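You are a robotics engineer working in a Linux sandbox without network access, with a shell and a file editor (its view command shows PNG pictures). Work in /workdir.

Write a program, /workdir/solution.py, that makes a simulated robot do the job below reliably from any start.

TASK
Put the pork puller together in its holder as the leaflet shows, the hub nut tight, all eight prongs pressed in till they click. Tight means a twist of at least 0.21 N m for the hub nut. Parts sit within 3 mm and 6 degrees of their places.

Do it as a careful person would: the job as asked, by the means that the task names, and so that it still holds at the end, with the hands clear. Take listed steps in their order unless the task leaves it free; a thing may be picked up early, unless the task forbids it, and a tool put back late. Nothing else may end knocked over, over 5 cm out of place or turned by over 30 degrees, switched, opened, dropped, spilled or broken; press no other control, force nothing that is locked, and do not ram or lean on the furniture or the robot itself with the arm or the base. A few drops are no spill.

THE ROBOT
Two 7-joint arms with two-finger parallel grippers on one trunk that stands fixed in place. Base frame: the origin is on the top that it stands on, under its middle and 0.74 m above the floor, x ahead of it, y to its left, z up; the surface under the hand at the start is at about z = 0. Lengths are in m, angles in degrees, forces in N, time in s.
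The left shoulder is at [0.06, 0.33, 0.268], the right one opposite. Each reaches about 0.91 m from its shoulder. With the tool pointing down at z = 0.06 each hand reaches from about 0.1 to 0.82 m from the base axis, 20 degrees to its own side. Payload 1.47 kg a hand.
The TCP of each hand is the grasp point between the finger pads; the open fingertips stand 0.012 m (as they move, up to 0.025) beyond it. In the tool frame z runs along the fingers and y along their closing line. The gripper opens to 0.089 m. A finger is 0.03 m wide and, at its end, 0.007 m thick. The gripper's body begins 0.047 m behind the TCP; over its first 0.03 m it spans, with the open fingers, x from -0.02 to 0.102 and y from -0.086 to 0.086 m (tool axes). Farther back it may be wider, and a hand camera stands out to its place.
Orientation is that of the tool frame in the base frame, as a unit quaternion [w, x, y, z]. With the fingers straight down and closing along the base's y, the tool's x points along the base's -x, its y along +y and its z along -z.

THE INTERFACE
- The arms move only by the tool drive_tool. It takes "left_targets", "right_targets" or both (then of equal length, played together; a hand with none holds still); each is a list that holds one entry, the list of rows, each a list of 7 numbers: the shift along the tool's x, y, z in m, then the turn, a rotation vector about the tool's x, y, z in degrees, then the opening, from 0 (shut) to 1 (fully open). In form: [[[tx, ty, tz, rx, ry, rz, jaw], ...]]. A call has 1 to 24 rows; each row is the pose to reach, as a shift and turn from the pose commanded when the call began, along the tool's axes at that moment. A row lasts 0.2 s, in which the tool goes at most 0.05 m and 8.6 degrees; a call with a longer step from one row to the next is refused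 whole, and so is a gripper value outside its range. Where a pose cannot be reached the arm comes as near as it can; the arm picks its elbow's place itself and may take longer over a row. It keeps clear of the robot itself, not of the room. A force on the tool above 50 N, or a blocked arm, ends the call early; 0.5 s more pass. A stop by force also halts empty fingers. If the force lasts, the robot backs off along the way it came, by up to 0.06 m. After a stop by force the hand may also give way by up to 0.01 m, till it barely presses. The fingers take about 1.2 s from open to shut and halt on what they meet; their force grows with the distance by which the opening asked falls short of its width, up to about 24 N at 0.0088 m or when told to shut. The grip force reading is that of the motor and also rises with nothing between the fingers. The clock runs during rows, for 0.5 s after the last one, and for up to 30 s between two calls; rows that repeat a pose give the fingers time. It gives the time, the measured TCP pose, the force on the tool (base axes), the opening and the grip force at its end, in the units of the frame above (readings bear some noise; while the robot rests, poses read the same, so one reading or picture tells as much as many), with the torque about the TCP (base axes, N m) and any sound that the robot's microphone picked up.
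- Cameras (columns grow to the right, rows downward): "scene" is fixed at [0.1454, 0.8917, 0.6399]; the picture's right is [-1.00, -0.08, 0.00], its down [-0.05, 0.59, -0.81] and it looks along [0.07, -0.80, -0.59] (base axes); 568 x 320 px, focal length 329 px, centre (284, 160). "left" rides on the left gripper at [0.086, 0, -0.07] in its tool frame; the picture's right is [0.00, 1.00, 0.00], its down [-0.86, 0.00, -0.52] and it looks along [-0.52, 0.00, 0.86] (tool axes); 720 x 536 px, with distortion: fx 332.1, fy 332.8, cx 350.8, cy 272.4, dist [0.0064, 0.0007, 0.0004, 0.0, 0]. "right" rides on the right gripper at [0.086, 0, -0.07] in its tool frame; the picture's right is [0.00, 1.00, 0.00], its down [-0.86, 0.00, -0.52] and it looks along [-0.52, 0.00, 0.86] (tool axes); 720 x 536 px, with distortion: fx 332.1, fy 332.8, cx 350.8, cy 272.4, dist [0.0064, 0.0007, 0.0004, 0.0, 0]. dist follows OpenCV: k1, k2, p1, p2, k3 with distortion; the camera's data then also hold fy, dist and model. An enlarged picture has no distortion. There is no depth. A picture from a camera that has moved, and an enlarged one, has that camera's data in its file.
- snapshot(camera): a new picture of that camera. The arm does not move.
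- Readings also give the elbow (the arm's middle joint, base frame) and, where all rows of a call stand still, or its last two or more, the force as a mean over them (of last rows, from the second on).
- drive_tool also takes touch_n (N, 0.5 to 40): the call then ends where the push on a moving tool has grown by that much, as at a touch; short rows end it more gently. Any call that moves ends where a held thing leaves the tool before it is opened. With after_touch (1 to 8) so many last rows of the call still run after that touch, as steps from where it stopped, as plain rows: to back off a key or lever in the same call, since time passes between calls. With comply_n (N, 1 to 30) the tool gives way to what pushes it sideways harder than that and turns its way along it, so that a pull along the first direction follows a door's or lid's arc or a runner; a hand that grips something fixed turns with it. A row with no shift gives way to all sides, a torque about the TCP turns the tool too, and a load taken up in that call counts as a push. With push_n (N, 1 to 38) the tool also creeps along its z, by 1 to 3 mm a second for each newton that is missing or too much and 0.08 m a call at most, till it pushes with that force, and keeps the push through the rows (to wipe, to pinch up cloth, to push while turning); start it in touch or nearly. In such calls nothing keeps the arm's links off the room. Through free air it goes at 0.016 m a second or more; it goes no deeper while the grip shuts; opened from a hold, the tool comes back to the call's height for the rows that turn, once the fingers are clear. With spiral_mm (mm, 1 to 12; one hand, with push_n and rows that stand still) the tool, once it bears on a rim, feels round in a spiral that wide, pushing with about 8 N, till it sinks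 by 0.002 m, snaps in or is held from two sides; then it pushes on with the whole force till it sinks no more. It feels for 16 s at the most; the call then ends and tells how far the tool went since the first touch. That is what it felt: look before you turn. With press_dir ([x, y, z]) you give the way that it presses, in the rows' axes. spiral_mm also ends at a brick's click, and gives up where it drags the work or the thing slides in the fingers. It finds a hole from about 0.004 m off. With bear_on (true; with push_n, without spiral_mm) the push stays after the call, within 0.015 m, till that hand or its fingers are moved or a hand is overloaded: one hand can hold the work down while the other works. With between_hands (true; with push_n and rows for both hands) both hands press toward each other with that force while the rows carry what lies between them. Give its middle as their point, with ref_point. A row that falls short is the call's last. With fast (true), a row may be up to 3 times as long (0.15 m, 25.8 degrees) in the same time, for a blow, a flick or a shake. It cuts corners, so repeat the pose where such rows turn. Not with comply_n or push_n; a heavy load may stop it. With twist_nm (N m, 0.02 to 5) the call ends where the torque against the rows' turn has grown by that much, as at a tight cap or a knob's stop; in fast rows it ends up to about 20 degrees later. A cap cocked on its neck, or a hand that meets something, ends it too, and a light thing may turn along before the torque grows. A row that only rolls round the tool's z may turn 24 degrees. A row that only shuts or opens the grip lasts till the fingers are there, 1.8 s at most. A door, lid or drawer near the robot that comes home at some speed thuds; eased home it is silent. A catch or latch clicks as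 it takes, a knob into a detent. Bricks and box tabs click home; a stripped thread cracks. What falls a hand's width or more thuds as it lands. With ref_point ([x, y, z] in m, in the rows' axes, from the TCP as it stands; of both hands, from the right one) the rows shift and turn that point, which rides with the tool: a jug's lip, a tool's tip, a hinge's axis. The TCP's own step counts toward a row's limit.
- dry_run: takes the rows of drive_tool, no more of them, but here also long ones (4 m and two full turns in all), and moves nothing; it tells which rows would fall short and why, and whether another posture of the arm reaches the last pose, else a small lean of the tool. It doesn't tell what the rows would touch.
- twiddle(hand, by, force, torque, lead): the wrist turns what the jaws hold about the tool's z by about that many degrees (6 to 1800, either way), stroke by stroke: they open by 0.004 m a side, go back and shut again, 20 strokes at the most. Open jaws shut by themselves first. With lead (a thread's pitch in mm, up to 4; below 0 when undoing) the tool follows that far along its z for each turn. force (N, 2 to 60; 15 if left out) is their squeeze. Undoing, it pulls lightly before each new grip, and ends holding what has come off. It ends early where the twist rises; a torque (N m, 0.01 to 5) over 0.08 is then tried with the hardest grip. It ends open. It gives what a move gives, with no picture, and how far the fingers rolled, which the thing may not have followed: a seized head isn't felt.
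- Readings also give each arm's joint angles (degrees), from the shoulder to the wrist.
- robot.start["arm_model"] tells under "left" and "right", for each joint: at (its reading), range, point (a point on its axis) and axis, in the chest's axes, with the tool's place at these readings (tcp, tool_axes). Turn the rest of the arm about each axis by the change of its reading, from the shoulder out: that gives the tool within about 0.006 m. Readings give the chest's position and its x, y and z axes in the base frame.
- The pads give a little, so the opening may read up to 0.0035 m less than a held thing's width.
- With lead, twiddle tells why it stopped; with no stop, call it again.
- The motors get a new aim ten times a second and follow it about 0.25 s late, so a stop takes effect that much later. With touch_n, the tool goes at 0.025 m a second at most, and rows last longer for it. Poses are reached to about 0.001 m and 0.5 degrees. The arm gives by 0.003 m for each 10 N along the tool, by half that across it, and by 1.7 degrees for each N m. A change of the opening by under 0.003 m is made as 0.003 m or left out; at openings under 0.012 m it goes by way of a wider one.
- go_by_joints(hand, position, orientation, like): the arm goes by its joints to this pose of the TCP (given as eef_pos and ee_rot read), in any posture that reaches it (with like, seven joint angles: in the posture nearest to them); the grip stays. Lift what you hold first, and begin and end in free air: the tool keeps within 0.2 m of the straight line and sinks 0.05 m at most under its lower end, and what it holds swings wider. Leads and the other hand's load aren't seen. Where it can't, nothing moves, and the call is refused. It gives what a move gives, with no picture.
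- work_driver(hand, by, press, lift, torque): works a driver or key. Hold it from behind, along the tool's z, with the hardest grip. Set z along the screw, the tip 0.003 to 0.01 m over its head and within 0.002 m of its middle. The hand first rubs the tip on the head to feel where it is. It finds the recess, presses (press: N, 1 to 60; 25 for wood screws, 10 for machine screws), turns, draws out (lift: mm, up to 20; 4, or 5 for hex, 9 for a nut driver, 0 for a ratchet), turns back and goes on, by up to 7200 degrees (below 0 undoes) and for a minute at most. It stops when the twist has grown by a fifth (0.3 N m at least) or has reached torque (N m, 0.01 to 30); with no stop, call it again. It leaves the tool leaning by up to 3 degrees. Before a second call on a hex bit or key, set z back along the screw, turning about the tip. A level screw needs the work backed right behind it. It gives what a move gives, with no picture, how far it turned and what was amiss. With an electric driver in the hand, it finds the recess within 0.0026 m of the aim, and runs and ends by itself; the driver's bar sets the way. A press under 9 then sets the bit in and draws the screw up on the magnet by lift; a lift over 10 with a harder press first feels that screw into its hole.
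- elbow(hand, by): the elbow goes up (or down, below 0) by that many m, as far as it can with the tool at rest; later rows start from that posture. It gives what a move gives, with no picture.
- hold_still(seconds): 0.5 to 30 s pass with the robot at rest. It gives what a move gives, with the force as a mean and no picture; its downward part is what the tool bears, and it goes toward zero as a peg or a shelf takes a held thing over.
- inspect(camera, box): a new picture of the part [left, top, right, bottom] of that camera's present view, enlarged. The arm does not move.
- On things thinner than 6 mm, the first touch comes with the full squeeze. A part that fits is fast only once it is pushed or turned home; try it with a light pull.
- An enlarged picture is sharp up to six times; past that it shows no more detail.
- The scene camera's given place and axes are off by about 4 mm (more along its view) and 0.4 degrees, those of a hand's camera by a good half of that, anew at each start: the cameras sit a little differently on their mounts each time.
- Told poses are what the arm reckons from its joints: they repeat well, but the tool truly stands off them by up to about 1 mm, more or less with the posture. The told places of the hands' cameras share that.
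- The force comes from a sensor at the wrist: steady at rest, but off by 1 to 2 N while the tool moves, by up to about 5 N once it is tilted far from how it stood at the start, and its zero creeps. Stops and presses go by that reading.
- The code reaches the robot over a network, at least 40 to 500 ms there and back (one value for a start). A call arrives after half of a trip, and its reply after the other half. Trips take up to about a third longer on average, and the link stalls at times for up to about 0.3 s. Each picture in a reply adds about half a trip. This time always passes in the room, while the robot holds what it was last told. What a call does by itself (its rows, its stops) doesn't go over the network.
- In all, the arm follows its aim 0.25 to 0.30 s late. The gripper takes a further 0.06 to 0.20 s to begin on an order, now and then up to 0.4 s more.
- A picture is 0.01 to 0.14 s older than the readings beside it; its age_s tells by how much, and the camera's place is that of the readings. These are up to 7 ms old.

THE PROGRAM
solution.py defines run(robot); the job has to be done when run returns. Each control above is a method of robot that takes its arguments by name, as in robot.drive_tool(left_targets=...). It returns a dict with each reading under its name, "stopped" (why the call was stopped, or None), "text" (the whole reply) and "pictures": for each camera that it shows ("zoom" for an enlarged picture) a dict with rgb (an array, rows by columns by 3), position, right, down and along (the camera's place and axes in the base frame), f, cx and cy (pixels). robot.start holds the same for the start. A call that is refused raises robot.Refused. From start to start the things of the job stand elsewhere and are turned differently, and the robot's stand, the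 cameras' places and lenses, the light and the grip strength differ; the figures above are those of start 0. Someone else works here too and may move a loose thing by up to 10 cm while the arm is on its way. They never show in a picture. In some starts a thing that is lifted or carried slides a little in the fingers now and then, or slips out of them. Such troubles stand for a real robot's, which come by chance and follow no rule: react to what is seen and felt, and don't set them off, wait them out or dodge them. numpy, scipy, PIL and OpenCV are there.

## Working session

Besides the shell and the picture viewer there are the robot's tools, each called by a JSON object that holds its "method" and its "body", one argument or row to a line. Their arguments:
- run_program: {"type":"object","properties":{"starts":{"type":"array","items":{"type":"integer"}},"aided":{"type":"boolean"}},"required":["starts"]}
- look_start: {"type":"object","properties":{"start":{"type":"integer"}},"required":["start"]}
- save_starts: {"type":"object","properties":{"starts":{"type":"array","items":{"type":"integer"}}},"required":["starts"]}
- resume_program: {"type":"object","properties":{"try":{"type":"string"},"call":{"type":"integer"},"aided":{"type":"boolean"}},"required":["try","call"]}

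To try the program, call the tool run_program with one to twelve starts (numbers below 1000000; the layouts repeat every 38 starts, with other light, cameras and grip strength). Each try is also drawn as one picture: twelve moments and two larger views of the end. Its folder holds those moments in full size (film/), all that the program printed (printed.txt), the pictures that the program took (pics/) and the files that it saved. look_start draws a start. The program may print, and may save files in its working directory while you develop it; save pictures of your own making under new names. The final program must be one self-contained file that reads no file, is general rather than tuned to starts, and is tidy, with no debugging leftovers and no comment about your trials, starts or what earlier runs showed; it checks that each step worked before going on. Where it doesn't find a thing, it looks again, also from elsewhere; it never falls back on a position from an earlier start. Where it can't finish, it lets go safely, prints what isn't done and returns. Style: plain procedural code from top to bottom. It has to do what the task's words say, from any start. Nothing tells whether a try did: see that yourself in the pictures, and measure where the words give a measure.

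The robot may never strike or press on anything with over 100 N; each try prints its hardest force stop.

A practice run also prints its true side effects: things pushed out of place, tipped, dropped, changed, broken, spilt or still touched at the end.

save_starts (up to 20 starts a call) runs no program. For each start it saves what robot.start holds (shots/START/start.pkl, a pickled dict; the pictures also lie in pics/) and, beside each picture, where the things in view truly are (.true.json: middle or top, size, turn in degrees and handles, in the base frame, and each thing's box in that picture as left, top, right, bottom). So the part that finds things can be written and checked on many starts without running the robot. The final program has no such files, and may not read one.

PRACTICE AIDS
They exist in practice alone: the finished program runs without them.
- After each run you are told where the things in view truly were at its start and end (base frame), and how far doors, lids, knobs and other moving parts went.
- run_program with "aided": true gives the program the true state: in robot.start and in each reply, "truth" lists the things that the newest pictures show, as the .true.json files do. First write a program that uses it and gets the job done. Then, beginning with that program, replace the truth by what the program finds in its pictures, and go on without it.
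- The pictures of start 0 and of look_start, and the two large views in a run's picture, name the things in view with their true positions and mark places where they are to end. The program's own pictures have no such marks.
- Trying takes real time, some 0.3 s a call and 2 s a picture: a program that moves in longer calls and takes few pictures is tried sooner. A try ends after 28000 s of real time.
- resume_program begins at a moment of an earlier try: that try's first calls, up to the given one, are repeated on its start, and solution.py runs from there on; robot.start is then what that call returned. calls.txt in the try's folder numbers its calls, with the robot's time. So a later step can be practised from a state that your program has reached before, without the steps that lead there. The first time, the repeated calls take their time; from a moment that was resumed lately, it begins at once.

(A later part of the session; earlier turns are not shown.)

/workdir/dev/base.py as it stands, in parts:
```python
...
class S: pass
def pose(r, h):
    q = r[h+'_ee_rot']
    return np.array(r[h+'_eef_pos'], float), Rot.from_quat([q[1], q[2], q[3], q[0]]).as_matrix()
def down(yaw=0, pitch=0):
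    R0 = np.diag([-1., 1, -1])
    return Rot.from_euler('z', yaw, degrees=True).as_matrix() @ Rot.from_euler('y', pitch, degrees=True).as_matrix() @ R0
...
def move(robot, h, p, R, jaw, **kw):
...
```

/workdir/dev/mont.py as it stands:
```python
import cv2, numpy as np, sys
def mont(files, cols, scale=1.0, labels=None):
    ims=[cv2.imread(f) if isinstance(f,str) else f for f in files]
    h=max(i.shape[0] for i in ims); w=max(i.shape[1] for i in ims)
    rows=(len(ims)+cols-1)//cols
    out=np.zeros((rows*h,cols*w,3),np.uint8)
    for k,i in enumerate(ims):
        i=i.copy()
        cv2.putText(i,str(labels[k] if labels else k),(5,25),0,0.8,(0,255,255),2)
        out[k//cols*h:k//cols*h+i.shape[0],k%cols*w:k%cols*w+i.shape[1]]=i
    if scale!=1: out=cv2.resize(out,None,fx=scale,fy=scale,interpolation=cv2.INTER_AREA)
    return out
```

View /workdir/dev/m0.png

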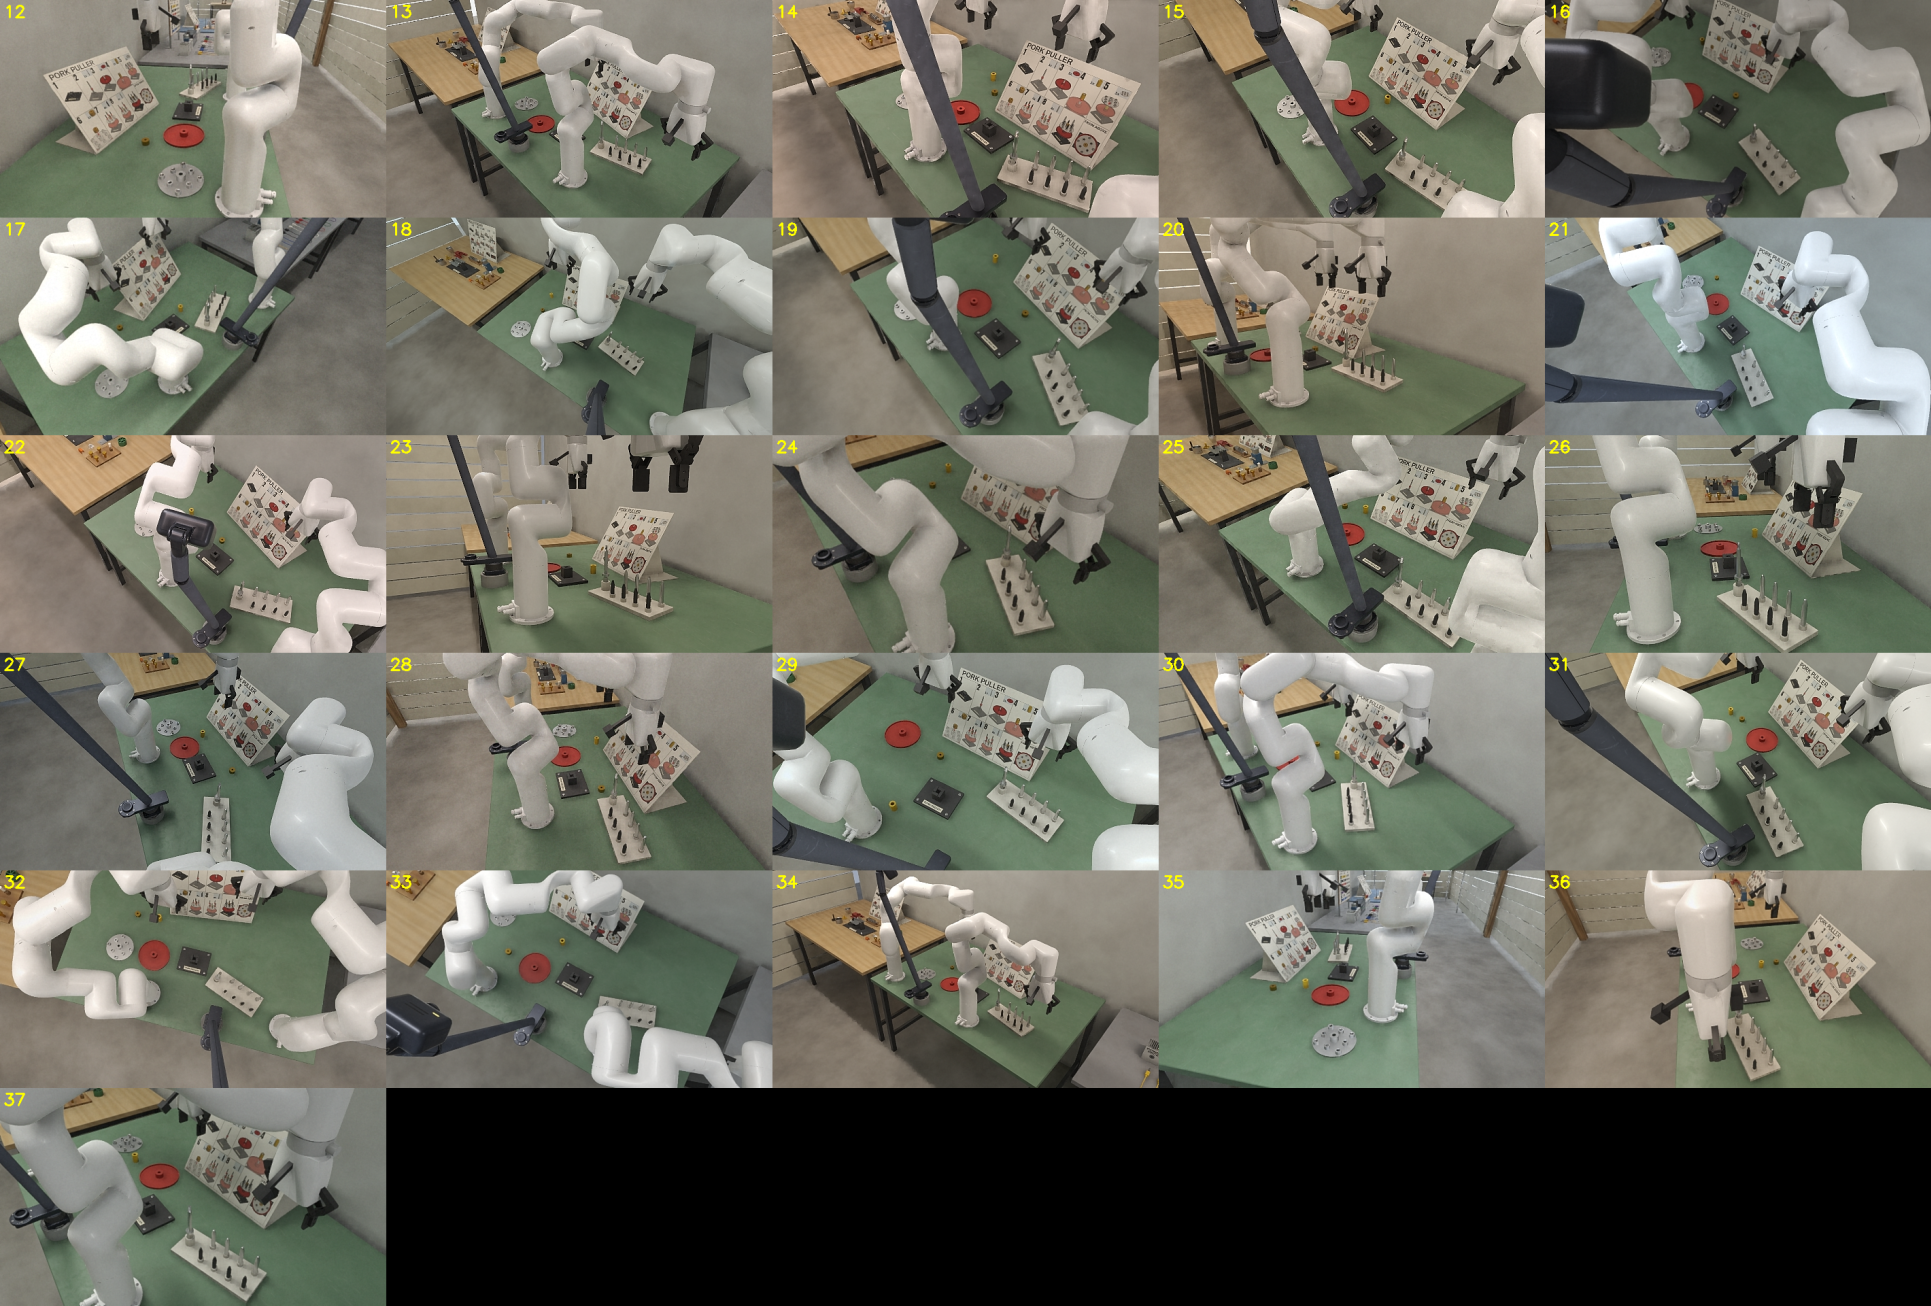

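```bash
cd /workdir; cat > dev/kin.py <<'E'
import numpy as np, pickle
from scipy.spatial.transform import Rotation as Rot
from scipy.optimize import least_squares
np.set_printoptions(precision=4,suppress=True,linewidth=150)
def fk(m,q):
    R=np.eye(3);t=np.array([0,0,0.268]);pts=[];axs=[]
    for a,p,qq,q0 in zip(m['axis'],m['point'],q,m['at']):
        a=np.array(a)/np.linalg.norm(a);p=np.array(p)
        pts.append(R@p+t);axs.append(R@a)
        Q=Rot.from_rotvec(a*np.radians(qq-q0)).as_matrix()
        t=t+R@(p-Q@p);R=R@Q
    return R@m['tcp']+t, R@np.array(m['tool_axes']).T, np.array(pts),np.array(axs)
if __name__=='__main__':
    for s in (0,2):
      d=pickle.load(open(f'shots/{s}/start.pkl','rb'))
      for h in ('left','right'):
        m=d['arm_model'][h]
        p,R,pts,axs=fk(m,[0]*7)
        print(h,p);print(R);print(np.c_[pts,axs])
    m=d['arm_model']['right']
    for z in (0.02,0.1,0.2,0.3,0.4,0.5):
        s=''
        for r in (0.14,0.17,0.2,0.25,0.3,0.4,0.5,0.6,0.65,0.7):
            def f(x):
                p,R,_,_=fk(m,[0,x[0],0,x[1],0,x[2],0])
                return [p[0]-0.06-r,p[2]-z,R[0,2]*0.2,(R[2,2]+1)*0.2]
            o=least_squares(f,[0,120,70])
            s+=' %4d %3d %3d%s'%(*o.x,'|' if o.cost<1e-6 else 'x')
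        print(z,s)
E
python3 dev/kin.py
```

```text
left [-0.0408  0.33    1.1504]
[[-1.      0.0002  0.0001]
 [-0.0002 -1.     -0.    ]
 [ 0.0001 -0.      1.    ]]
[[ 0.06    0.33    0.268   0.      0.     -1.    ]
 [ 0.06    0.33    0.268  -0.      1.      0.    ]
 [ 0.06    0.33    0.561  -0.0001  0.     -1.    ]
 [ 0.1125  0.33    0.5611 -0.      1.      0.    ]
 [ 0.0351  0.3301  0.9036 -0.0002 -0.     -1.    ]
 [ 0.0351  0.3301  0.9036 -0.0001  1.     -0.    ]
 [-0.0409  0.33    1.0006 -0.0001  0.     -1.    ]]
right [-0.041  -0.3301  1.1503]
[[-1.      0.0001 -0.0001]
 [-0.0001 -1.     -0.    ]
 [-0.0001 -0.      1.    ]]
[[ 0.06   -0.33    0.268   0.      0.      1.    ]
 [ 0.06   -0.33    0.268  -0.0001  1.      0.    ]
 [ 0.06   -0.33    0.561   0.     -0.      1.    ]
 [ 0.1125 -0.3301  0.561  -0.0001  1.      0.0001]
 [ 0.0351 -0.3301  0.9035 -0.     -0.      1.    ]
 [ 0.0351 -0.3301  0.9035 -0.0001  1.      0.    ]
 [-0.041  -0.3301  1.0005 -0.0001 -0.      1.    ]]
left [-0.041   0.3301  1.1504]
[[-1.     -0.0002 -0.0001]
 [ 0.0002 -1.      0.0001]
 [-0.0001  0.0001  1.    ]]
[[ 0.06    0.33    0.268   0.      0.     -1.    ]
 [ 0.06    0.33    0.268   0.0001  1.      0.    ]
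 [ 0.06    0.33    0.561   0.      0.     -1.    ]
 [ 0.1125  0.33    0.561   0.0001  1.     -0.    ]
 [ 0.0349  0.33    0.9036  0.     -0.     -1.    ]
 [ 0.0349  0.33    0.9036  0.0002  1.     -0.0001]
 [-0.041   0.33    1.0006  0.0001 -0.0001 -1.    ]]
right [-0.0411 -0.3299  1.1502]
[[-1.     -0.0001 -0.0002]
 [ 0.0001 -1.      0.    ]
 [-0.0002  0.      1.    ]]
[[ 0.06   -0.33    0.268   0.      0.      1.    ]
 [ 0.06   -0.33    0.268   0.      1.      0.    ]
 [ 0.06   -0.33    0.561  -0.      0.0001  1.    ]
 [ 0.1125 -0.33    0.561   0.0001  1.     -0.    ]
 [ 0.035  -0.33    0.9035 -0.0001  0.      1.    ]
 [ 0.035  -0.33    0.9035  0.0001  1.     -0.    ]
 [-0.041  -0.33    1.0004 -0.0002  0.      1.    ]]
0.02   -62 196  45|  -36 189  27|  -24 182  21|  -12 173  18|   -3 163  19|   11 143  24|   25 121  33|   40  95  44|   49  78  51|   62  54  62|
0.1   -84 187  77|  -65 183  62|  -51 178  52|  -33 169  43|  -20 160  39|   -1 141  39|   15 120  44|   32  93  53|   42  76  60|   57  51  71|
0.2   -79 170  89|  -69 167  81|  -59 164  74|  -45 158  66|  -32 151  61|  -11 133  57|    7 112  59|   26  86  67|   38  67  74|   63  22  93|
0.3   -71 151  99|  -64 149  94|  -57 147  89|  -46 142  83|  -35 136  78|  -15 120  74|    4 100  75|   25  70  83|   42  43  93|   55  22  96x
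0.4   -60 130 110|  -55 129 106|  -50 127 102|  -41 123  97|  -32 117  94|  -13 102  90|    6  80  92|   38  32 108|   45  22 105x   47  22  97x
0.5   -48 107 121|  -44 105 118|  -40 103 116|  -32  99 112|  -24  94 109|   -5  77 108|   20  42 116|   36  22 112x   38  22 104x   41  22  96x
```

```bash
cd /workdir; cat dev/base.py > solution.py; cat >> solution.py <<'E'
def show(r,h):
    p,R=pose(r,h)
    print('  ',r['time_s'],p,np.round(Rot.from_matrix(R@down(0).T).as_rotvec(degrees=True),2),r[h+'_joint angles'],r[h+'_ft_force'],r['stopped'])
def q(R):
    x=Rot.from_matrix(R).as_quat(); return [x[3],x[0],x[1],x[2]]
def run(robot):
    S.r = robot.start
    move(robot,'left',[0.40,0.2,0.35],down(0,0),1)
    S.r=robot.go_by_joints(hand='left',position=[0.36,0.15,0.25],orientation=q(down(180-30)),like=[30,-10,0,130,0,60,0])
    print(S.r['text'])
    S.r=robot.go_by_joints(hand='right',position=[0.36,-0.15,0.25],orientation=q(down(180+30)),like=[30,-10,0,130,0,60,0])
    show(S.r,'right')
    h='right'
    show(robot.hold_still(seconds=2),h)
    for d in ([0.0003,0,0],[0.0003,0,0],[0.0003,0,0],[-0.0003,0,0],[-0.0003,0,0],[-0.0003,0,0],[0,0.0005,0],[0,0.0005,0],[0,-0.0005,0],[0,-0.0005,0],[0,0,0.02],[0,0,-0.02],[0.03,0,0],[-0.03,0,0],[0,0,0],[0,0.03,0],[0,-0.03,0]):
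        S.r=robot.drive_tool(right_targets=[[d+[0,0,0,1]]]); print(d,end=''); show(S.r,h)
    for a in (24,24,-24,-24):
        S.r=robot.drive_tool(right_targets=[[[0,0,0,0,0,a,1],[0,0,0,0,0,2*a,1]]]); print(a,end=''); show(S.r,h)
    print(robot.dry_run(right_targets=[[[-0.22,0,0.22,0,0,0,1]]]))
    print(robot.dry_run(right_targets=[[[-0.05,0,0.22,0,0,0,1]]])['text'])
    print(robot.dry_run(right_targets=[[[-0.17,0,0.22,0,0,0,1]]])['text'])
    # view the right hand from the left camera
    move(robot,'right',[0.3,-0.1,0.2],down(180),1)
    move(robot,'left',[0.3,0.12,0.23],down(-90,-20),1)
    for j in (1,0.45,0.3,0.13):
        S.r=robot.drive_tool(right_targets=[[[0,0,0,0,0,0,j]]]); print(j,S.r['right_opening'],S.r['time_s'])
        robot.snapshot(camera='left')
    move(robot,'right',[0.3,-0.1,0.2],down(270),0.13)
    for j in (0.13,0.3,0.45,1):
        S.r=robot.drive_tool(right_targets=[[[0,0,0,0,0,0,j]]]); print(j,S.r['right_opening'],S.r['time_s'])
        robot.snapshot(camera='left')
E
```

```text
(no output)
```

{"method": "run_program", "body": {
  "starts": [0],
  "aided": true
}}

```text
start 0: the program ran to its end; ended at 49 s after 47 calls; force stops 0; side effects: none; picture: runs/006_start0/film.png
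truly, at the start (base frame, m): drive shaft middle [0.304, -0.128, 0.092], turned -105.0 degrees; splash guard middle [0.316, 0.209, 0.011], turned 164.0 degrees; spacer sleeve middle [0.346, 0.391, 0.018], turned 82.0 degrees; prong disc middle [0.205, 0.409, 0.012], turned -109.0 degrees; hub nut middle [0.444, 0.169, 0.009], turned -92.0 degrees; long prong middle [0.304, -0.245, 0.054], turned -105.0 degrees; long prong middle [0.292, -0.291, 0.054], turned -105.0 degrees; long prong middle [0.28, -0.338, 0.054], turned -105.0 degrees; short prong middle [0.258, -0.183, 0.043], turned -105.0 degrees; short prong middle [0.246, -0.23, 0.043], turned -105.0 degrees; short prong middle [0.234, -0.276, 0.043], turned -105.0 degrees; short prong middle [0.222, -0.323, 0.043], turned -105.0 degrees; leaflet middle [0.614, 0.026, 0.133], turned -99.0 degrees; drying rack middle [0.278, -0.227, 0.022], turned -105.0 degrees
truly, at the end (base frame, m): drive shaft middle [0.304, -0.128, 0.092], turned -105.0 degrees; splash guard middle [0.316, 0.209, 0.011], turned 164.0 degrees; spacer sleeve middle [0.346, 0.391, 0.018], turned 82.0 degrees; prong disc middle [0.205, 0.409, 0.012], turned -109.0 degrees; hub nut middle [0.444, 0.169, 0.009], turned -92.0 degrees; long prong middle [0.316, -0.199, 0.054], turned -105.0 degrees; long prong middle [0.304, -0.245, 0.054], turned -105.0 degrees; long prong middle [0.292, -0.291, 0.054], turned -105.0 degrees; long prong middle [0.28, -0.338, 0.054], turned -105.0 degrees; short prong middle [0.258, -0.183, 0.043], turned -105.0 degrees; short prong middle [0.246, -0.23, 0.043], turned -105.0 degrees; short prong middle [0.234, -0.276, 0.043], turned -105.0 degrees; short prong middle [0.222, -0.323, 0.043], turned -105.0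 degrees; drying rack middle [0.278, -0.227, 0.022], turned -105.0 degrees; leaflet middle [0.614, 0.026, 0.133], turned -99.0 degrees
.128, 0.092], 'size': [0.024, 0.024, 0.156], 'yaw': -105.0, 'tilt': 0, 'foot_top_z': [0.014, 0.17]}, {'name': 'splash guard', 'centre': [0.316, 0.209, 0.011], 'size': [0.156, 0.156, 0.022], 'yaw': 164.0, 'tilt': 0, 'foot_top_z': [0.0, 0.022]}, {'name': 'spacer sleeve', 'centre': [0.346, 0.391, 0.018], 'size': [0.024, 0.024, 0.036], 'yaw': 82.0, 'tilt': 0, 'foot_top_z': [0.0, 0.036]}, {'name': 'prong disc', 'centre': [0.205, 0.409, 0.012], 'size': [0.136, 0.136, 0.024], 'yaw': -109.0, 'tilt': 0, 'foot_top_z': [0.0, 0.024]}, {'name': 'hub nut', 'centre': [0.444, 0.169, 0.009], 'size': [0.028, 0.028, 0.018], 'yaw': -92.0, 'tilt': 0, 'foot_top_z': [0.0, 0.018]}, {'name': 'long prong', 'centre': [0.304, -0.245, 0.054], 'size': [0.012, 0.012, 0.078], 'yaw': -105.0, 'tilt': 0, 'foot_top_z': [0.015, 0.093]}, {'name': 'long prong', 'centre': [0.292, -0.291, 0.054], 'size': [0.012, 0.012, 0.078], 'yaw': -105.0, 'tilt': 0, 'foot_top_z': [0.015, 0.093]}, {'name': 'long prong', 'centre': [0.28, -0.338, 0.054], 'size': [0.012, 0.012, 0.078], 'yaw': -105.0, 'tilt': 0, 'foot_top_z': [0.015, 0.093]}, {'name': 'short prong', 'centre': [0.258, -0.183, 0.043], 'size': [0.012, 0.012, 0.056], 'yaw': -105.0, 'tilt': 0, 'foot_top_z': [0.015, 0.071]}, {'name': 'short prong', 'centre': [0.246, -0.23, 0.043], 'size': [0.012, 0.012, 0.056], 'yaw': -105.0, 'tilt': 0, 'foot_top_z': [0.015, 0.071]}, {'name': 'short prong', 'centre': [0.234, -0.276, 0.043], 'size': [0.012, 0.012, 0.056], 'yaw': -105.0, 'tilt': 0, 'foot_top_z': [0.015, 0.071]}, {'name': 'short prong', 'centre': [0.222, -0.323, 0.043], 'size': [0.012, 0.012, 0.056], 'yaw': -105.0, 'tilt': 0, 'foot_top_z':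 [0.015, 0.071]}, {'name': 'drying rack', 'centre': [0.278, -0.227, 0.022], 'size': [0.265, 0.11, 0.044], 'yaw': -105.0, 'tilt': 0, 'foot_top_z': [0.0, 0.044]}, {'name': 'leaflet', 'centre': [0.614, 0.026, 0.133], 'size': [0.42, 0.193, 0.265], 'yaw': -99.0, 'tilt': 0, 'foot_top_z': [0.0, 0.265]}], 'pictures': {}}
every row is in reach
every row is in reach
right to [ 0.3 -0.1  0.2] at [ 0.3001 -0.0994  0.2   ] stop None t 31.5 [28.7, -25.6, 14.1, 145.5, 6.7, 60.1, 38.4] []
left to [0.3  0.12 0.23] at [0.3  0.12 0.23] stop None t 35.5 [13.9, -40.9, 14.6, 153.7, 31.7, 60.9, 101.5] []
1 0.0888 36.2
0.45 0.04 37.9
0.3 0.0272 39.2
0.13 0.0108 40.5
right to [ 0.3 -0.1  0.2] at [ 0.3    -0.1003  0.1998] stop None t 43.6 [44.2, -25.6, -0.4, 146.4, -0.3, 58.8, -46.1] []
0.13 0.0112 44.3
0.3 0.0272 45.6
0.45 0.04 46.9
1 0.0888 48.6
```

```bash
cd /workdir; cut -c1-220 runs/006_start0/printed.txt | grep -v '^right_\|^chest'; python3 -c "
import sys,glob; sys.path.insert(0,'dev')
from mont import *
f=sorted(glob.glob('runs/006_start0/pics/*left*.png'))[1:]
ims=[cv2.rotate(cv2.imread(x),cv2.ROTATE_180)[:400,100:640] for x in f]
cv2.imwrite('dev/m0.png',mont(ims,4,0.9))
"
```

```text
left to [0.4  0.2  0.35] at [0.4008 0.1994 0.3506] stop None t 2.2 [2.7, -22.7, 14.5, 118.3, 5.5, 83.7, -164.5] []
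time_s: 6.2
left_eef_pos: [0.3608, 0.1492, 0.2501]
left_ee_rot: [-0.001, 0.966, -0.257, 0.0]
left_ft_force: [0.2, -0.2, 0.0]
left_wrist_torque: [0.03, 0.04, 0.0]
left_opening: 0.0888
left_grip_force: 0.0
left_joint angles: [29.6, -24.0, 1.3, 136.6, 0.5, 67.4, 0.7]
left_elbow: [-0.003, 0.364, 0.557]
   10.2 [ 0.3597 -0.1498  0.2501] [  -0.      0.16 -150.2 ] [29.9, -24.2, 0.9, 136.8, 0.5, 67.4, 0.7] [0.0, 0.0, 0.4] None
   12.8 [ 0.3598 -0.1499  0.2502] [  -0.      0.16 -150.09] [29.9, -24.2, 0.9, 136.8, 0.5, 67.4, 0.7] [-0.1, 0.0, 0.2] None
[0.0003, 0, 0]   13.6 [ 0.3598 -0.1499  0.2502] [  -0.      0.16 -150.09] [29.9, -24.2, 0.9, 136.8, 0.5, 67.4, 0.7] [-0.1, 0.0, 0.2] None
[0.0003, 0, 0]   14.3 [ 0.361  -0.1501  0.25  ] [  -0.      0.16 -150.09] [29.9, -24.0, 0.8, 136.6, 0.5, 67.4, 0.6] [0.1, 0.3, 0.5] None
[0.0003, 0, 0]   15.1 [ 0.361  -0.1501  0.2501] [  -0.      0.16 -150.09] [29.9, -24.0, 0.8, 136.6, 0.5, 67.4, 0.6] [0.0, 0.2, 0.3] None
[-0.0003, 0, 0]   15.9 [ 0.361  -0.1501  0.2501] [  -0.      0.16 -150.09] [29.9, -24.0, 0.8, 136.6, 0.5, 67.4, 0.6] [-0.2, 0.1, 0.4] None
[-0.0003, 0, 0]   16.7 [ 0.3597 -0.1499  0.2501] [  -0.      0.16 -150.09] [29.9, -24.2, 0.9, 136.8, 0.5, 67.4, 0.6] [-0.6, 0.1, -0.1] None
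[-0.0003, 0, 0]   17.5 [ 0.3597 -0.15    0.25  ] [  -0.      0.16 -150.09] [29.9, -24.2, 0.9, 136.8, 0.5, 67.4, 0.6] [-0.2, 0.0, 0.1] None
[0, 0.0005, 0]   18.3 [ 0.3597 -0.15    0.25  ] [  -0.      0.16 -150.09] [29.9, -24.2, 0.9, 136.8, 0.5, 67.4, 0.6] [-0.5, 0.0, -0.2] None
[0, 0.0005, 0]   19.1 [ 0.36   -0.151   0.2501] [  -0.      0.16 -150.09] [29.9, -24.3, 0.8, 136.9, 0.5, 67.4, 0.5] [0.1, 0.4, -0.1] None
[0, -0.0005, 0]   19.8 [ 0.36   -0.1509  0.25  ] [  -0.      0.16 -150.09] [29.9, -24.3, 0.8, 136.9, 0.5, 67.4, 0.5] [0.2, 0.3, -0.2] None
[0, -0.0005, 0]   20.6 [ 0.3598 -0.15    0.2499] [  -0.      0.16 -150.09] [29.9, -24.2, 0.9, 136.8, 0.5, 67.4, 0.6] [-0.3, 0.3, 0.1] None
[0, 0, 0.02]   21.4 [ 0.3597 -0.1504  0.2296] [  -0.16    0.16 -150.09] [29.8, -23.4, 0.9, 139.5, 0.5, 63.9, 0.6] [0.2, 0.1, 0.1] None
[0, 0, -0.02]   22.2 [ 0.36   -0.1502  0.2502] [   0.16    0.16 -150.09] [29.7, -24.3, 1.0, 136.8, 0.6, 67.4, 0.6] [0.0, 0.4, -0.2] None
[0.03, 0, 0]   22.9 [ 0.3867 -0.1348  0.2505] [  -0.16    0.16 -150.09] [29.5, -17.9, 1.1, 131.5, 0.5, 66.5, 0.5] [0.3, 0.6, 0.1] None
[-0.03, 0, 0]   23.7 [ 0.3598 -0.15    0.2499] [   0.16    0.16 -150.09] [29.5, -24.3, 1.2, 136.9, 0.6, 67.3, 0.5] [-0.6, 0.1, 0.0] None
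[0, 0, 0]   24.5 [ 0.3599 -0.15    0.2498] [  -0.      0.16 -150.09] [29.5, -24.2, 1.2, 136.8, 0.7, 67.4, 0.5] [-0.2, 0.0, 0.2] None
[0, 0.03, 0]   25.3 [ 0.3753 -0.1763  0.2497] [  -0.      0.31 -150.09] [27.7, -24.0, -1.6, 136.7, -0.5, 67.3, -3.5] [0.4, 0.1, -0.1] None
[0, -0.03, 0]   26.1 [ 0.3594 -0.1503  0.2497] [  -0.     -0.   -150.09] [29.3, -24.3, 1.5, 136.9, 0.7, 67.4, 0.5] [0.0, 0.1, -0.1] None
24   27.0 [ 0.3597 -0.1502  0.2497] [1.6000e-01 0.0000e+00 1.6181e+02] [20.5, -24.5, 9.1, 136.8, 4.2, 67.6, 45.4] [-0.2, 0.3, -0.2] None
24   28.0 [ 0.3598 -0.1501  0.2496] [  0.14   0.   113.92] [11.5, -25.4, 16.8, 136.7, 7.9, 67.9, 89.9] [-0.4, 0.2, -0.3] None
-24   29.0 [ 0.3598 -0.1499  0.2497] [ 0.0000e+00 -1.6000e-01  1.6217e+02] [22.0, -24.4, 7.9, 136.8, 3.6, 67.5, 45.6] [-0.2, 0.0, -0.4] None
-24   29.9 [ 0.3598 -0.1501  0.2495] [  -0.      0.16 -149.73] [29.7, -24.2, 1.0, 136.8, 0.5, 67.4, 0.2] [-0.1, 0.4, 0.1] None
{'stopped': None, 'text': 'right hand would fall short: row 1 (row 1: joint 2, 4 at its end (1 is at the shoulder); short by 0.046 m and 0.0 degrees; another posture of the arm reaches the last pose)', 'right hand would 
every row is in reach
every row is in reach
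right to [ 0.3 -0.1  0.2] at [ 0.3001 -0.0994  0.2   ] stop None t 31.5 [28.7, -25.6, 14.1, 145.5, 6.7, 60.1, 38.4] []
left to [0.3  0.12 0.23] at [0.3  0.12 0.23] stop None t 35.5 [13.9, -40.9, 14.6, 153.7, 31.7, 60.9, 101.5] []
1 0.0888 36.2
0.45 0.04 37.9
0.3 0.0272 39.2
0.13 0.0108 40.5
right to [ 0.3 -0.1  0.2] at [ 0.3    -0.1003  0.1998] stop None t 43.6 [44.2, -25.6, -0.4, 146.4, -0.3, 58.8, -46.1] []
0.13 0.0112 44.3
0.3 0.0272 45.6
0.45 0.04 46.9
1 0.0888 48.6
```

View /workdir/dev/m0.png

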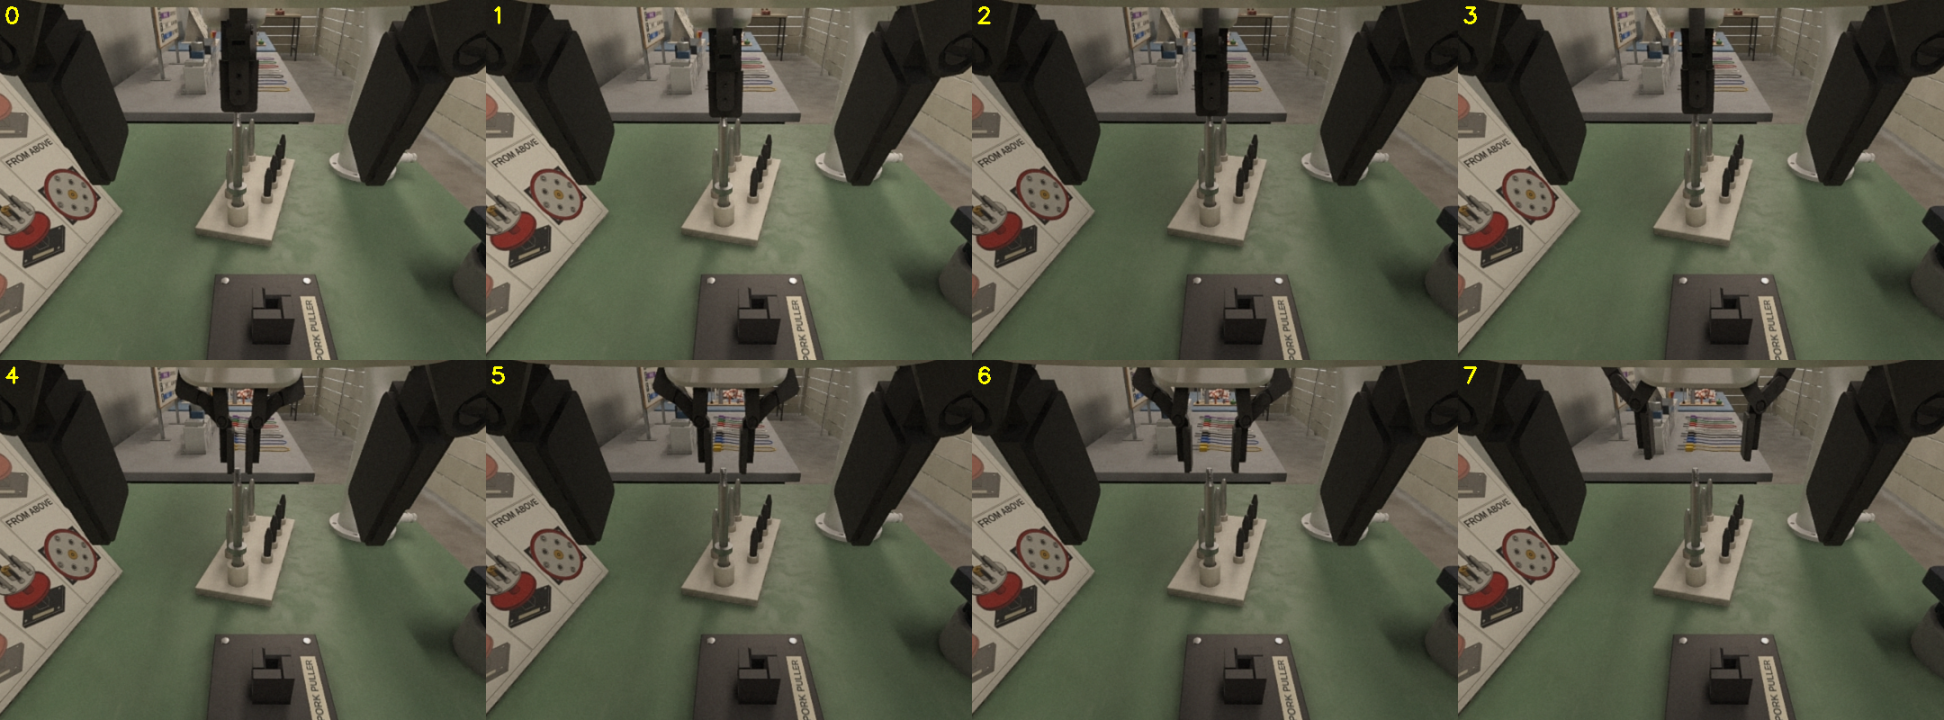

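```bash
cd /workdir; cat > dev/base.py <<'E'
import numpy as np, cv2, pickle
from scipy.spatial.transform import Rotation as Rot
np.set_printoptions(precision=4,suppress=True,linewidth=150)
class S: n=0
BASE={'left':np.array([0.06,0.33]),'right':np.array([0.06,-0.33])}
def pose(r, h):
    q = r[h+'_ee_rot']
    return np.array(r[h+'_eef_pos'], float), Rot.from_quat([q[1], q[2], q[3], q[0]]).as_matrix()
def tool(yaw, lean=0):
    return Rot.from_euler('ZY',[yaw,lean],degrees=True).as_matrix()@np.diag([1.,-1,-1])
def azim(h,p):
    d=np.array(p[:2])-BASE[h]; return np.degrees(np.arctan2(d[1],d[0]))
def wrap(a,m=360): return (a+m/2)%m-m/2
def planar(h,p,R):
    d=np.array(p[:2])-BASE[h]; r=np.linalg.norm(d); e=np.r_[d/r,0]; t=np.cross([0,0,1],e)
    th=np.arctan2(R[:,2]@e,R[2,2])%(2*np.pi)
    w=np.array([r,p[2]-0.268])-0.2468*np.array([np.sin(th),np.cos(th)])+0.076*np.array([np.cos(th),-np.sin(th)])
    a,b=np.hypot(0.293,0.0525),np.hypot(0.3425,0.0775); D=np.linalg.norm(w)
    el=np.arccos(np.clip((D*D-a*a-b*b)/(2*a*b),-1,1))
    up=np.arctan2(w[0],w[1])-np.arctan2(b*np.sin(el),a+b*np.cos(el))
    j2=up-np.arctan2(0.0525,0.293); j4=el+np.arctan2(0.0525,0.293)+np.arctan2(0.0775,0.3425)
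    x0=np.cross(R[:,2],t)
    j7=np.arctan2(R[:,0]@np.cross(R[:,2],x0),R[:,0]@x0)
    s=1 if h=='right' else -1
    return np.degrees([s*np.arctan2(d[1],d[0]),j2,0,j4,0,th-j2-j4,s*j7])
def quat(R):
    x=Rot.from_matrix(R).as_quat(); return [x[3],x[0],x[1],x[2]]
def go(h,p,R):
    q=planar(h,p,R)
    S.r=S.robot.go_by_joints(hand=h,position=list(map(float,p)),orientation=quat(R),like=list(map(float,q)))
    print('go',h,np.array(p),pose(S.r,h)[0],q.round(0),S.r[h+'_joint angles'],S.r['stopped'],S.r['time_s'])
def rows_to(p0, R0, p1, R1, jaw, step=0.045, ang=8):
    d = R0.T @ (np.array(p1) - p0)
    rv = Rot.from_matrix(R0.T @ R1).as_rotvec(degrees=True)
    n = int(max(1, np.ceil(np.linalg.norm(d)/step), np.ceil(np.linalg.norm(rv)/ang)))
    return [list(d*(i+1)/n) + list(rv*(i+1)/n) + [jaw] for i in range(n)]
def move(h, p, R, jaw, step=0.045,**kw):
    p0, R0 = pose(S.r, h)
    S.r = S.robot.drive_tool(**{h+'_targets': [rows_to(p0, R0, p, R, jaw,step)]}, **kw)
    p0, R0 = pose(S.r, h)
    print(h, 'to', np.round(p,4), 'at', p0, 'stop', S.r['stopped'], 't', S.r['time_s'], S.r[h+'_ft_force'],S.r[h+'_opening'])
    return S.r
def zoom(h,P,w,tag=''):
    p,R=pose(S.r,h); d=R.T@(np.array(P)-p)-[0.085,0,-0.07]
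    z=d@[-0.517,0,0.856]; u=350.8+332*d[1]/z; v=272.4+332*(d@[-0.856,0,-0.517])/z
    u=np.clip(u,w/2,720-w/2); v=np.clip(v,w*3/8,536-w*3/8)
    r = S.robot.inspect(camera=h, box=[int(u-w/2),int(v-w*3/8),int(u+w/2),int(v+w*3/8)])
    c=dict(r['pictures']['zoom']); c['tcp']=p;c['R']=R;c['hand']=h;c['tag']=tag;c['keys']=list(r)
    pickle.dump(c,open('v%03d.pkl'%S.n,'wb')); S.n+=1
    return c
E
cat dev/base.py > solution.py; cat >> solution.py <<'E'
def run(robot):
    S.r = robot.start; S.robot=robot
    H=np.array([0.262,0.046,0])
    move('left',pose(S.r,'left')[0]+[-0.1,0,0.05],pose(S.r,'left')[1],1)
    go('right',[0.25,-0.6,0.33],tool(-55))
    for h in ('left','right'):
        a=azim(h,H)
        go(h,H+[0,0,0.3],tool(a))
        for z in (0.22,):
            for f in (-135,-45,45,135):
                go(h,H+[0,0,z],tool(a+f))
                c=zoom(h,H+[0,0,0.02],260,'holder')
                zoom(h,H+[0,0,0.04],120,'tower')
        go(h,H+[0,0,0.3],tool(a))
        R=tool(a,-31.1)
        go(h,H+[0,0,0.3]-R@[0.085,0,-0.07],R)
        zoom(h,H+[0,0,0.02],260,'holder')
        zoom(h,H+[0,0,0.04],120,'tower')
        s=1 if h=='left' else -1
        go(h,[0.25,s*0.6,0.33],tool(s*55))
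    print(c['keys'])
    # near-base reach
    h='right'
    for lean in (0,10,20,30):
        go(h,[0.06+0.25*0.574,-0.33-0.25*0.819,0.25],tool(-55,lean))
        p0,R0=pose(S.r,h)
        for z in (0.2,0.08,0.03):
            for r in (0.2,0.17,0.14,0.11):
                p=np.array([0.06+r*0.574,-0.33-r*0.819,z])
                t=robot.dry_run(right_targets=[[list(R0.T@([p[0],p[1],0.25]-p0))+[0,0,0,0.6],list(R0.T@(p-p0))+[0,0,0,0.6]]])['text']
                print(lean,z,r,planar(h,p,R0).round(0)[[1,3,5]],t[:170].replace('right hand would fall short:',''))
E
```

```text
(no output)
```

{"method": "run_program", "body": {
  "starts": [0]
}}

```text
start 0: the program ran to its end; ended at 60 s after 90 calls; force stops 0; side effects: none; picture: runs/007_start0/film.png
truly, at the start (base frame, m): drive shaft middle [0.304, -0.128, 0.092], turned -105.0 degrees; splash guard middle [0.316, 0.209, 0.011], turned 164.0 degrees; spacer sleeve middle [0.346, 0.391, 0.018], turned 82.0 degrees; prong disc middle [0.205, 0.409, 0.012], turned -109.0 degrees; hub nut middle [0.444, 0.169, 0.009], turned -92.0 degrees; long prong middle [0.304, -0.245, 0.054], turned -105.0 degrees; long prong middle [0.292, -0.291, 0.054], turned -105.0 degrees; long prong middle [0.28, -0.338, 0.054], turned -105.0 degrees; short prong middle [0.258, -0.183, 0.043], turned -105.0 degrees; short prong middle [0.246, -0.23, 0.043], turned -105.0 degrees; short prong middle [0.234, -0.276, 0.043], turned -105.0 degrees; short prong middle [0.222, -0.323, 0.043], turned -105.0 degrees; leaflet middle [0.614, 0.026, 0.133], turned -99.0 degrees; drying rack middle [0.278, -0.227, 0.022], turned -105.0 degrees
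truly, at the end (base frame, m): drive shaft middle [0.304, -0.128, 0.092], turned -105.0 degrees; splash guard middle [0.316, 0.209, 0.011], turned 164.0 degrees; spacer sleeve middle [0.346, 0.391, 0.018], turned 82.0 degrees; prong disc middle [0.205, 0.409, 0.012], turned -109.0 degrees; hub nut middle [0.444, 0.169, 0.009], turned -92.0 degrees; long prong middle [0.316, -0.199, 0.054], turned -105.0 degrees; long prong middle [0.304, -0.245, 0.054], turned -105.0 degrees; long prong middle [0.292, -0.291, 0.054], turned -105.0 degrees; long prong middle [0.28, -0.338, 0.054], turned -105.0 degrees; short prong middle [0.258, -0.183, 0.043], turned -105.0 degrees; short prong middle [0.246, -0.23, 0.043], turned -105.0 degrees; short prong middle [0.234, -0.276, 0.043], turned -105.0 degrees; short prong middle [0.222, -0.323, 0.043], turned -105.0 degrees; drying rack middle [0.278, -0.227, 0.022], turned -105.0 degrees
-0.5349  0.2499] [-55. -36.   0. 144.   0.  83.   0.] [-55.0, -36.5, 0.0, 143.9, 0.1, 82.5, -0.2] None 55.7
10 0.2 0.2 [-47. 158.  79.] every row is in reach
10 0.2 0.17 [-56. 162.  84.] every row is in reach
10 0.2 0.14 [-65. 165.  90.] every row is in reach
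10 0.2 0.11 [-75. 168.  97.] every row is in reach
10 0.08 0.2 [-33. 172.  51.] every row is in reach
10 0.08 0.17 [-44. 177.  56.] every row is in reach
10 0.08 0.14 [-57. 182.  64.] every row is in reach
10 0.08 0.11 [-75. 187.  77.]  row 2 (row 2: the arm would meet the robot's body; short by 0.036 m and 0.0 degrees; another posture of the arm reaches the last pose)
10 0.03 0.2 [-20. 174.  36.] every row is in reach
10 0.03 0.17 [-29. 180.  38.] every row is in reach
10 0.03 0.14 [-40. 186.  44.] every row is in reach
10 0.03 0.11 [-60. 192.  58.]  row 2 (row 2: the arm would meet the robot's body; short by 0.085 m and 0.0 degrees; no clear posture reaches the last pose from here; it doe
go right [ 0.2035 -0.5348  0.25  ] [ 0.2031 -0.5345  0.2496] [-55. -27.   0. 137.   0.  90.   0.] [-54.8, -26.8, -0.2, 137.0, 0.0, 89.8, -0.1] None 57.4
20 0.2 0.2 [-36. 151.  84.] every row is in reach
20 0.2 0.17 [-43. 156.  88.] every row is in reach
20 0.2 0.14 [-51. 160.  92.] every row is in reach
20 0.2 0.11 [-60. 163.  97.] every row is in reach
20 0.08 0.2 [-22. 164.  58.] every row is in reach
20 0.08 0.17 [-29. 169.  60.] every row is in reach
20 0.08 0.14 [-38. 174.  64.] every row is in reach
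20 0.08 0.11 [-50. 179.  70.] every row is in reach
20 0.03 0.2 [-10. 165.  45.] every row is in reach
20 0.03 0.17 [-17. 171.  46.] every row is in reach
20 0.03 0.14 [-24. 177.  47.] every row is in reach
20 0.03 0.11 [-34. 183.  51.] every row is in reach
go right [ 0.2035 -0.5348  0.25  ] [ 0.2033 -0.5347  0.25  ] [-55. -18.   0. 130.   0.  97.   0.] [-54.6, -17.6, -0.3, 130.4, -0.1, 97.1, 0.0] None 59.0
30 0.2 0.2 [-25. 145.  90.] every row is in reach
30 0.2 0.17 [-32. 150.  92.] every row is in reach
30 0.2 0.14 [-39. 155.  95.] every row is in reach
30 0.2 0.11 [-47. 159.  98.] every row is in reach
30 0.08 0.2 [-11. 156.  65.] every row is in reach
30 0.08 0.17 [-17. 161.  66.] every row is in reach
30 0.08 0.14 [-24. 167.  67.] every row is in reach
30 0.08 0.11 [-32. 172.  70.] every row is in reach
30 0.03 0.2 [ -1. 157.  54.] every row is in reach
30 0.03 0.17 [ -6. 163.  53.] every row is in reach
30 0.03 0.14 [-12. 169.  53.] every row is in reach
30 0.03 0.11 [-19. 174.  54.] every row is in reach
```

```bash
cd /workdir; cut -c1-200 runs/007_start0/printed.txt | head -36; ls runs/007_start0; python3 -c "
import sys,glob,pickle; sys.path.insert(0,'dev')
from mont import *
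f=sorted(glob.glob('runs/007_start0/v*.pkl'))
ims=[pickle.load(open(x,'rb'))['rgb'][...,::-1] for x in f]
cv2.imwrite('dev/m0.png',mont([ims[i] for i in (0,1,3,8,9,11)],3,0.9))
"
```

```text
left to [0.3999 0.0907 0.3642] at [0.3997 0.0907 0.3649] stop None t 1.3 [-0.3, 0.1, 0.0] 0.0888
go right [ 0.25 -0.6   0.33] [ 0.2496 -0.5997  0.3296] [-55. -29.   0. 127.   0.  82.   0.] [-54.5, -29.0, -0.4, 127.4, 0.0, 81.7, 0.2] None 5.2
go left [0.262 0.046 0.3  ] [0.2616 0.046  0.2999] [ 55. -25.   0. 130.   0.  76.   0.] [53.2, -25.4, 1.2, 129.5, 0.3, 76.0, -0.5] None 8.9
go left [0.262 0.046 0.22 ] [0.2619 0.0457 0.2196] [  55.  -23.    0.  141.    0.   62. -135.] [55.4, -22.9, -0.7, 140.8, -0.3, 62.2, -134.5] None 12.3
go left [0.262 0.046 0.22 ] [0.2616 0.046  0.2201] [ 55. -23.   0. 141.   0.  62. -45.] [53.2, -23.1, 1.2, 140.9, 0.7, 62.3, -45.5] None 15.1
go left [0.262 0.046 0.22 ] [0.262  0.046  0.2197] [ 55. -23.   0. 141.   0.  62.  45.] [52.6, -23.2, 1.7, 141.0, 0.9, 62.0, 44.1] None 17.8
go left [0.262 0.046 0.22 ] [0.262  0.0459 0.2201] [ 55. -23.   0. 141.   0.  62. 135.] [55.5, -23.2, -0.8, 141.0, -0.4, 62.1, 135.5] None 20.6
go left [0.262 0.046 0.3  ] [0.2617 0.0456 0.3005] [ 55. -25.   0. 130.   0.  76.   0.] [53.1, -25.6, 1.2, 129.7, 0.6, 75.8, -0.4] None 24.2
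go left [0.2408 0.0758 0.1962] [0.2405 0.0761 0.1965] [ 55. -57.   0. 177.   0.  29.   0.] [53.6, -56.9, 1.8, 176.9, 2.0, 28.8, -1.0] None 25.9
go left [0.25 0.6  0.33] [0.2498 0.6006 0.3301] [-55. -29.   0. 127.   0.  82.   0.] [-54.4, -28.7, -0.4, 127.0, -0.1, 81.9, 0.4] None 29.0
go right [0.262 0.046 0.3  ] [0.262  0.0464 0.3   ] [ 62. -10.   0. 116.   0.  74.  -0.] [59.6, -10.0, 2.0, 115.8, 0.4, 74.3, -0.3] None 32.1
go right [0.262 0.046 0.22 ] [0.2622 0.046  0.2203] [ 62.  -8.   0. 127.   0.  61. 135.] [58.4, -7.2, 3.3, 126.1, 0.5, 61.4, 134.4] None 35.5
go right [0.262 0.046 0.22 ] [0.2621 0.0456 0.2203] [ 62.  -8.   0. 127.   0.  61.  45.] [61.2, -7.4, 0.5, 126.4, 0.3, 61.2, 44.8] None 38.2
go right [0.262 0.046 0.22 ] [0.2619 0.0459 0.22  ] [ 62.  -8.   0. 127.   0.  61. -45.] [64.1, -7.4, -2.2, 126.4, -0.4, 61.1, -44.6] None 41.0
go right [0.262 0.046 0.22 ] [0.2617 0.0464 0.2197] [  62.   -8.    0.  127.    0.   61. -135.] [67.3, -7.6, -5.3, 126.7, -0.8, 60.8, -134.4] None 43.7
go right [0.262 0.046 0.3  ] [0.2619 0.046  0.2997] [ 62. -10.   0. 116.   0.  74.  -0.] [60.1, -10.2, 1.5, 116.1, 0.3, 74.0, -0.2] None 47.3
go right [0.2447 0.0137 0.1962] [0.2443 0.0138 0.1964] [ 62. -31.   0. 164.   0.  16.  -0.] [60.3, -30.8, 2.0, 164.0, 2.3, 15.9, -1.4] None 49.2
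go right [ 0.25 -0.6   0.33] [ 0.2492 -0.6002  0.3301] [-55. -29.   0. 127.   0.  82.   0.] [-54.4, -29.1, -0.5, 127.4, -0.1, 81.6, 0.0] None 52.6
['stopped', 'text', '2.77 times; it has an f, cx and cy of its own', 'pictures']
go right [ 0.2035 -0.5348  0.25  ] [ 0.2032 -0.5348  0.2502] [-55. -47.   0. 151.   0.  76.   0.] [-53.9, -46.8, -0.9, 151.2, -0.6, 75.5, 0.5] None 53.9
0 0.2 0.2 [-60. 165.  75.] every row is in reach
0 0.2 0.17 [-70. 168.  82.] every row is in reach
0 0.2 0.14 [-80. 170.  90.] every row is in reach
0 0.2 0.11 [-91. 172.  99.]  row 2 (row 2: the arm would meet the robot's body; short by 0.026 m and 0.0 degrees; no clear posture reaches the last pose from here; it doe
0 0.08 0.2 [-47. 181.  46.] every row is in reach
0 0.08 0.17 [-62. 186.  56.] every row is in reach
0 0.08 0.14 [-85. 191.  74.]  row 2 (row 2: joint 2, 4 at its end (1 is at the shoulder); short by 0.019 m and 0.0 degrees; another posture of the arm reaches the last pos
0 0.08 0.11 [-120.  196.  104.]  row 2 (row 2: the arm would meet the robot's body; short by 0.147 m and 0.0 degrees; no clear posture reaches the last pose from here; it doe
0 0.03 0.2 [-29. 183.  26.] every row is in reach
0 0.03 0.17 [-43. 189.  34.]  row 2 (row 2: joint 2, 4 at its end (1 is at the shoulder); short by 0.012 m and 0.0 degrees; another posture of the arm reaches the last pos
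0 0.03 0.14 [-72. 197.  55.]  row 2 (row 2: joint 2, 4 at its end (1 is at the shoulder); short by 0.067 m and 0.0 degrees; another posture of the arm reaches the last pos
0 0.03 0.11 [-115.  203.   91.]  row 2 (row 2: the arm would meet the robot's body; short by 0.197 m and 0.0 degrees; no clear posture reaches the last pose from here; it doe
go right [ 0.2035 -0.5348  0.25  ] [ 0.2037 -0.5349  0.2499] [-55. -36.   0. 144.   0.  83.   0.] [-55.0, -36.5, 0.0, 143.9, 0.1, 82.5, -0.2] None 55.7
10 0.2 0.2 [-47. 158.  79.] every row is in reach
10 0.2 0.17 [-56. 162.  84.] every row is in reach
10 0.2 0.14 [-65. 165.  90.] every row is in reach
calls.txt
film
film.png
pics
printed.txt
solution.py
v000.pkl
v001.pkl
v002.pkl
v003.pkl
v004.pkl
v005.pkl
v006.pkl
v007.pkl
v008.pkl
v009.pkl
v010.pkl
v011.pkl
v012.pkl
v013.pkl
v014.pkl
v015.pkl
v016.pkl
v017.pkl
v018.pkl
v019.pkl
```

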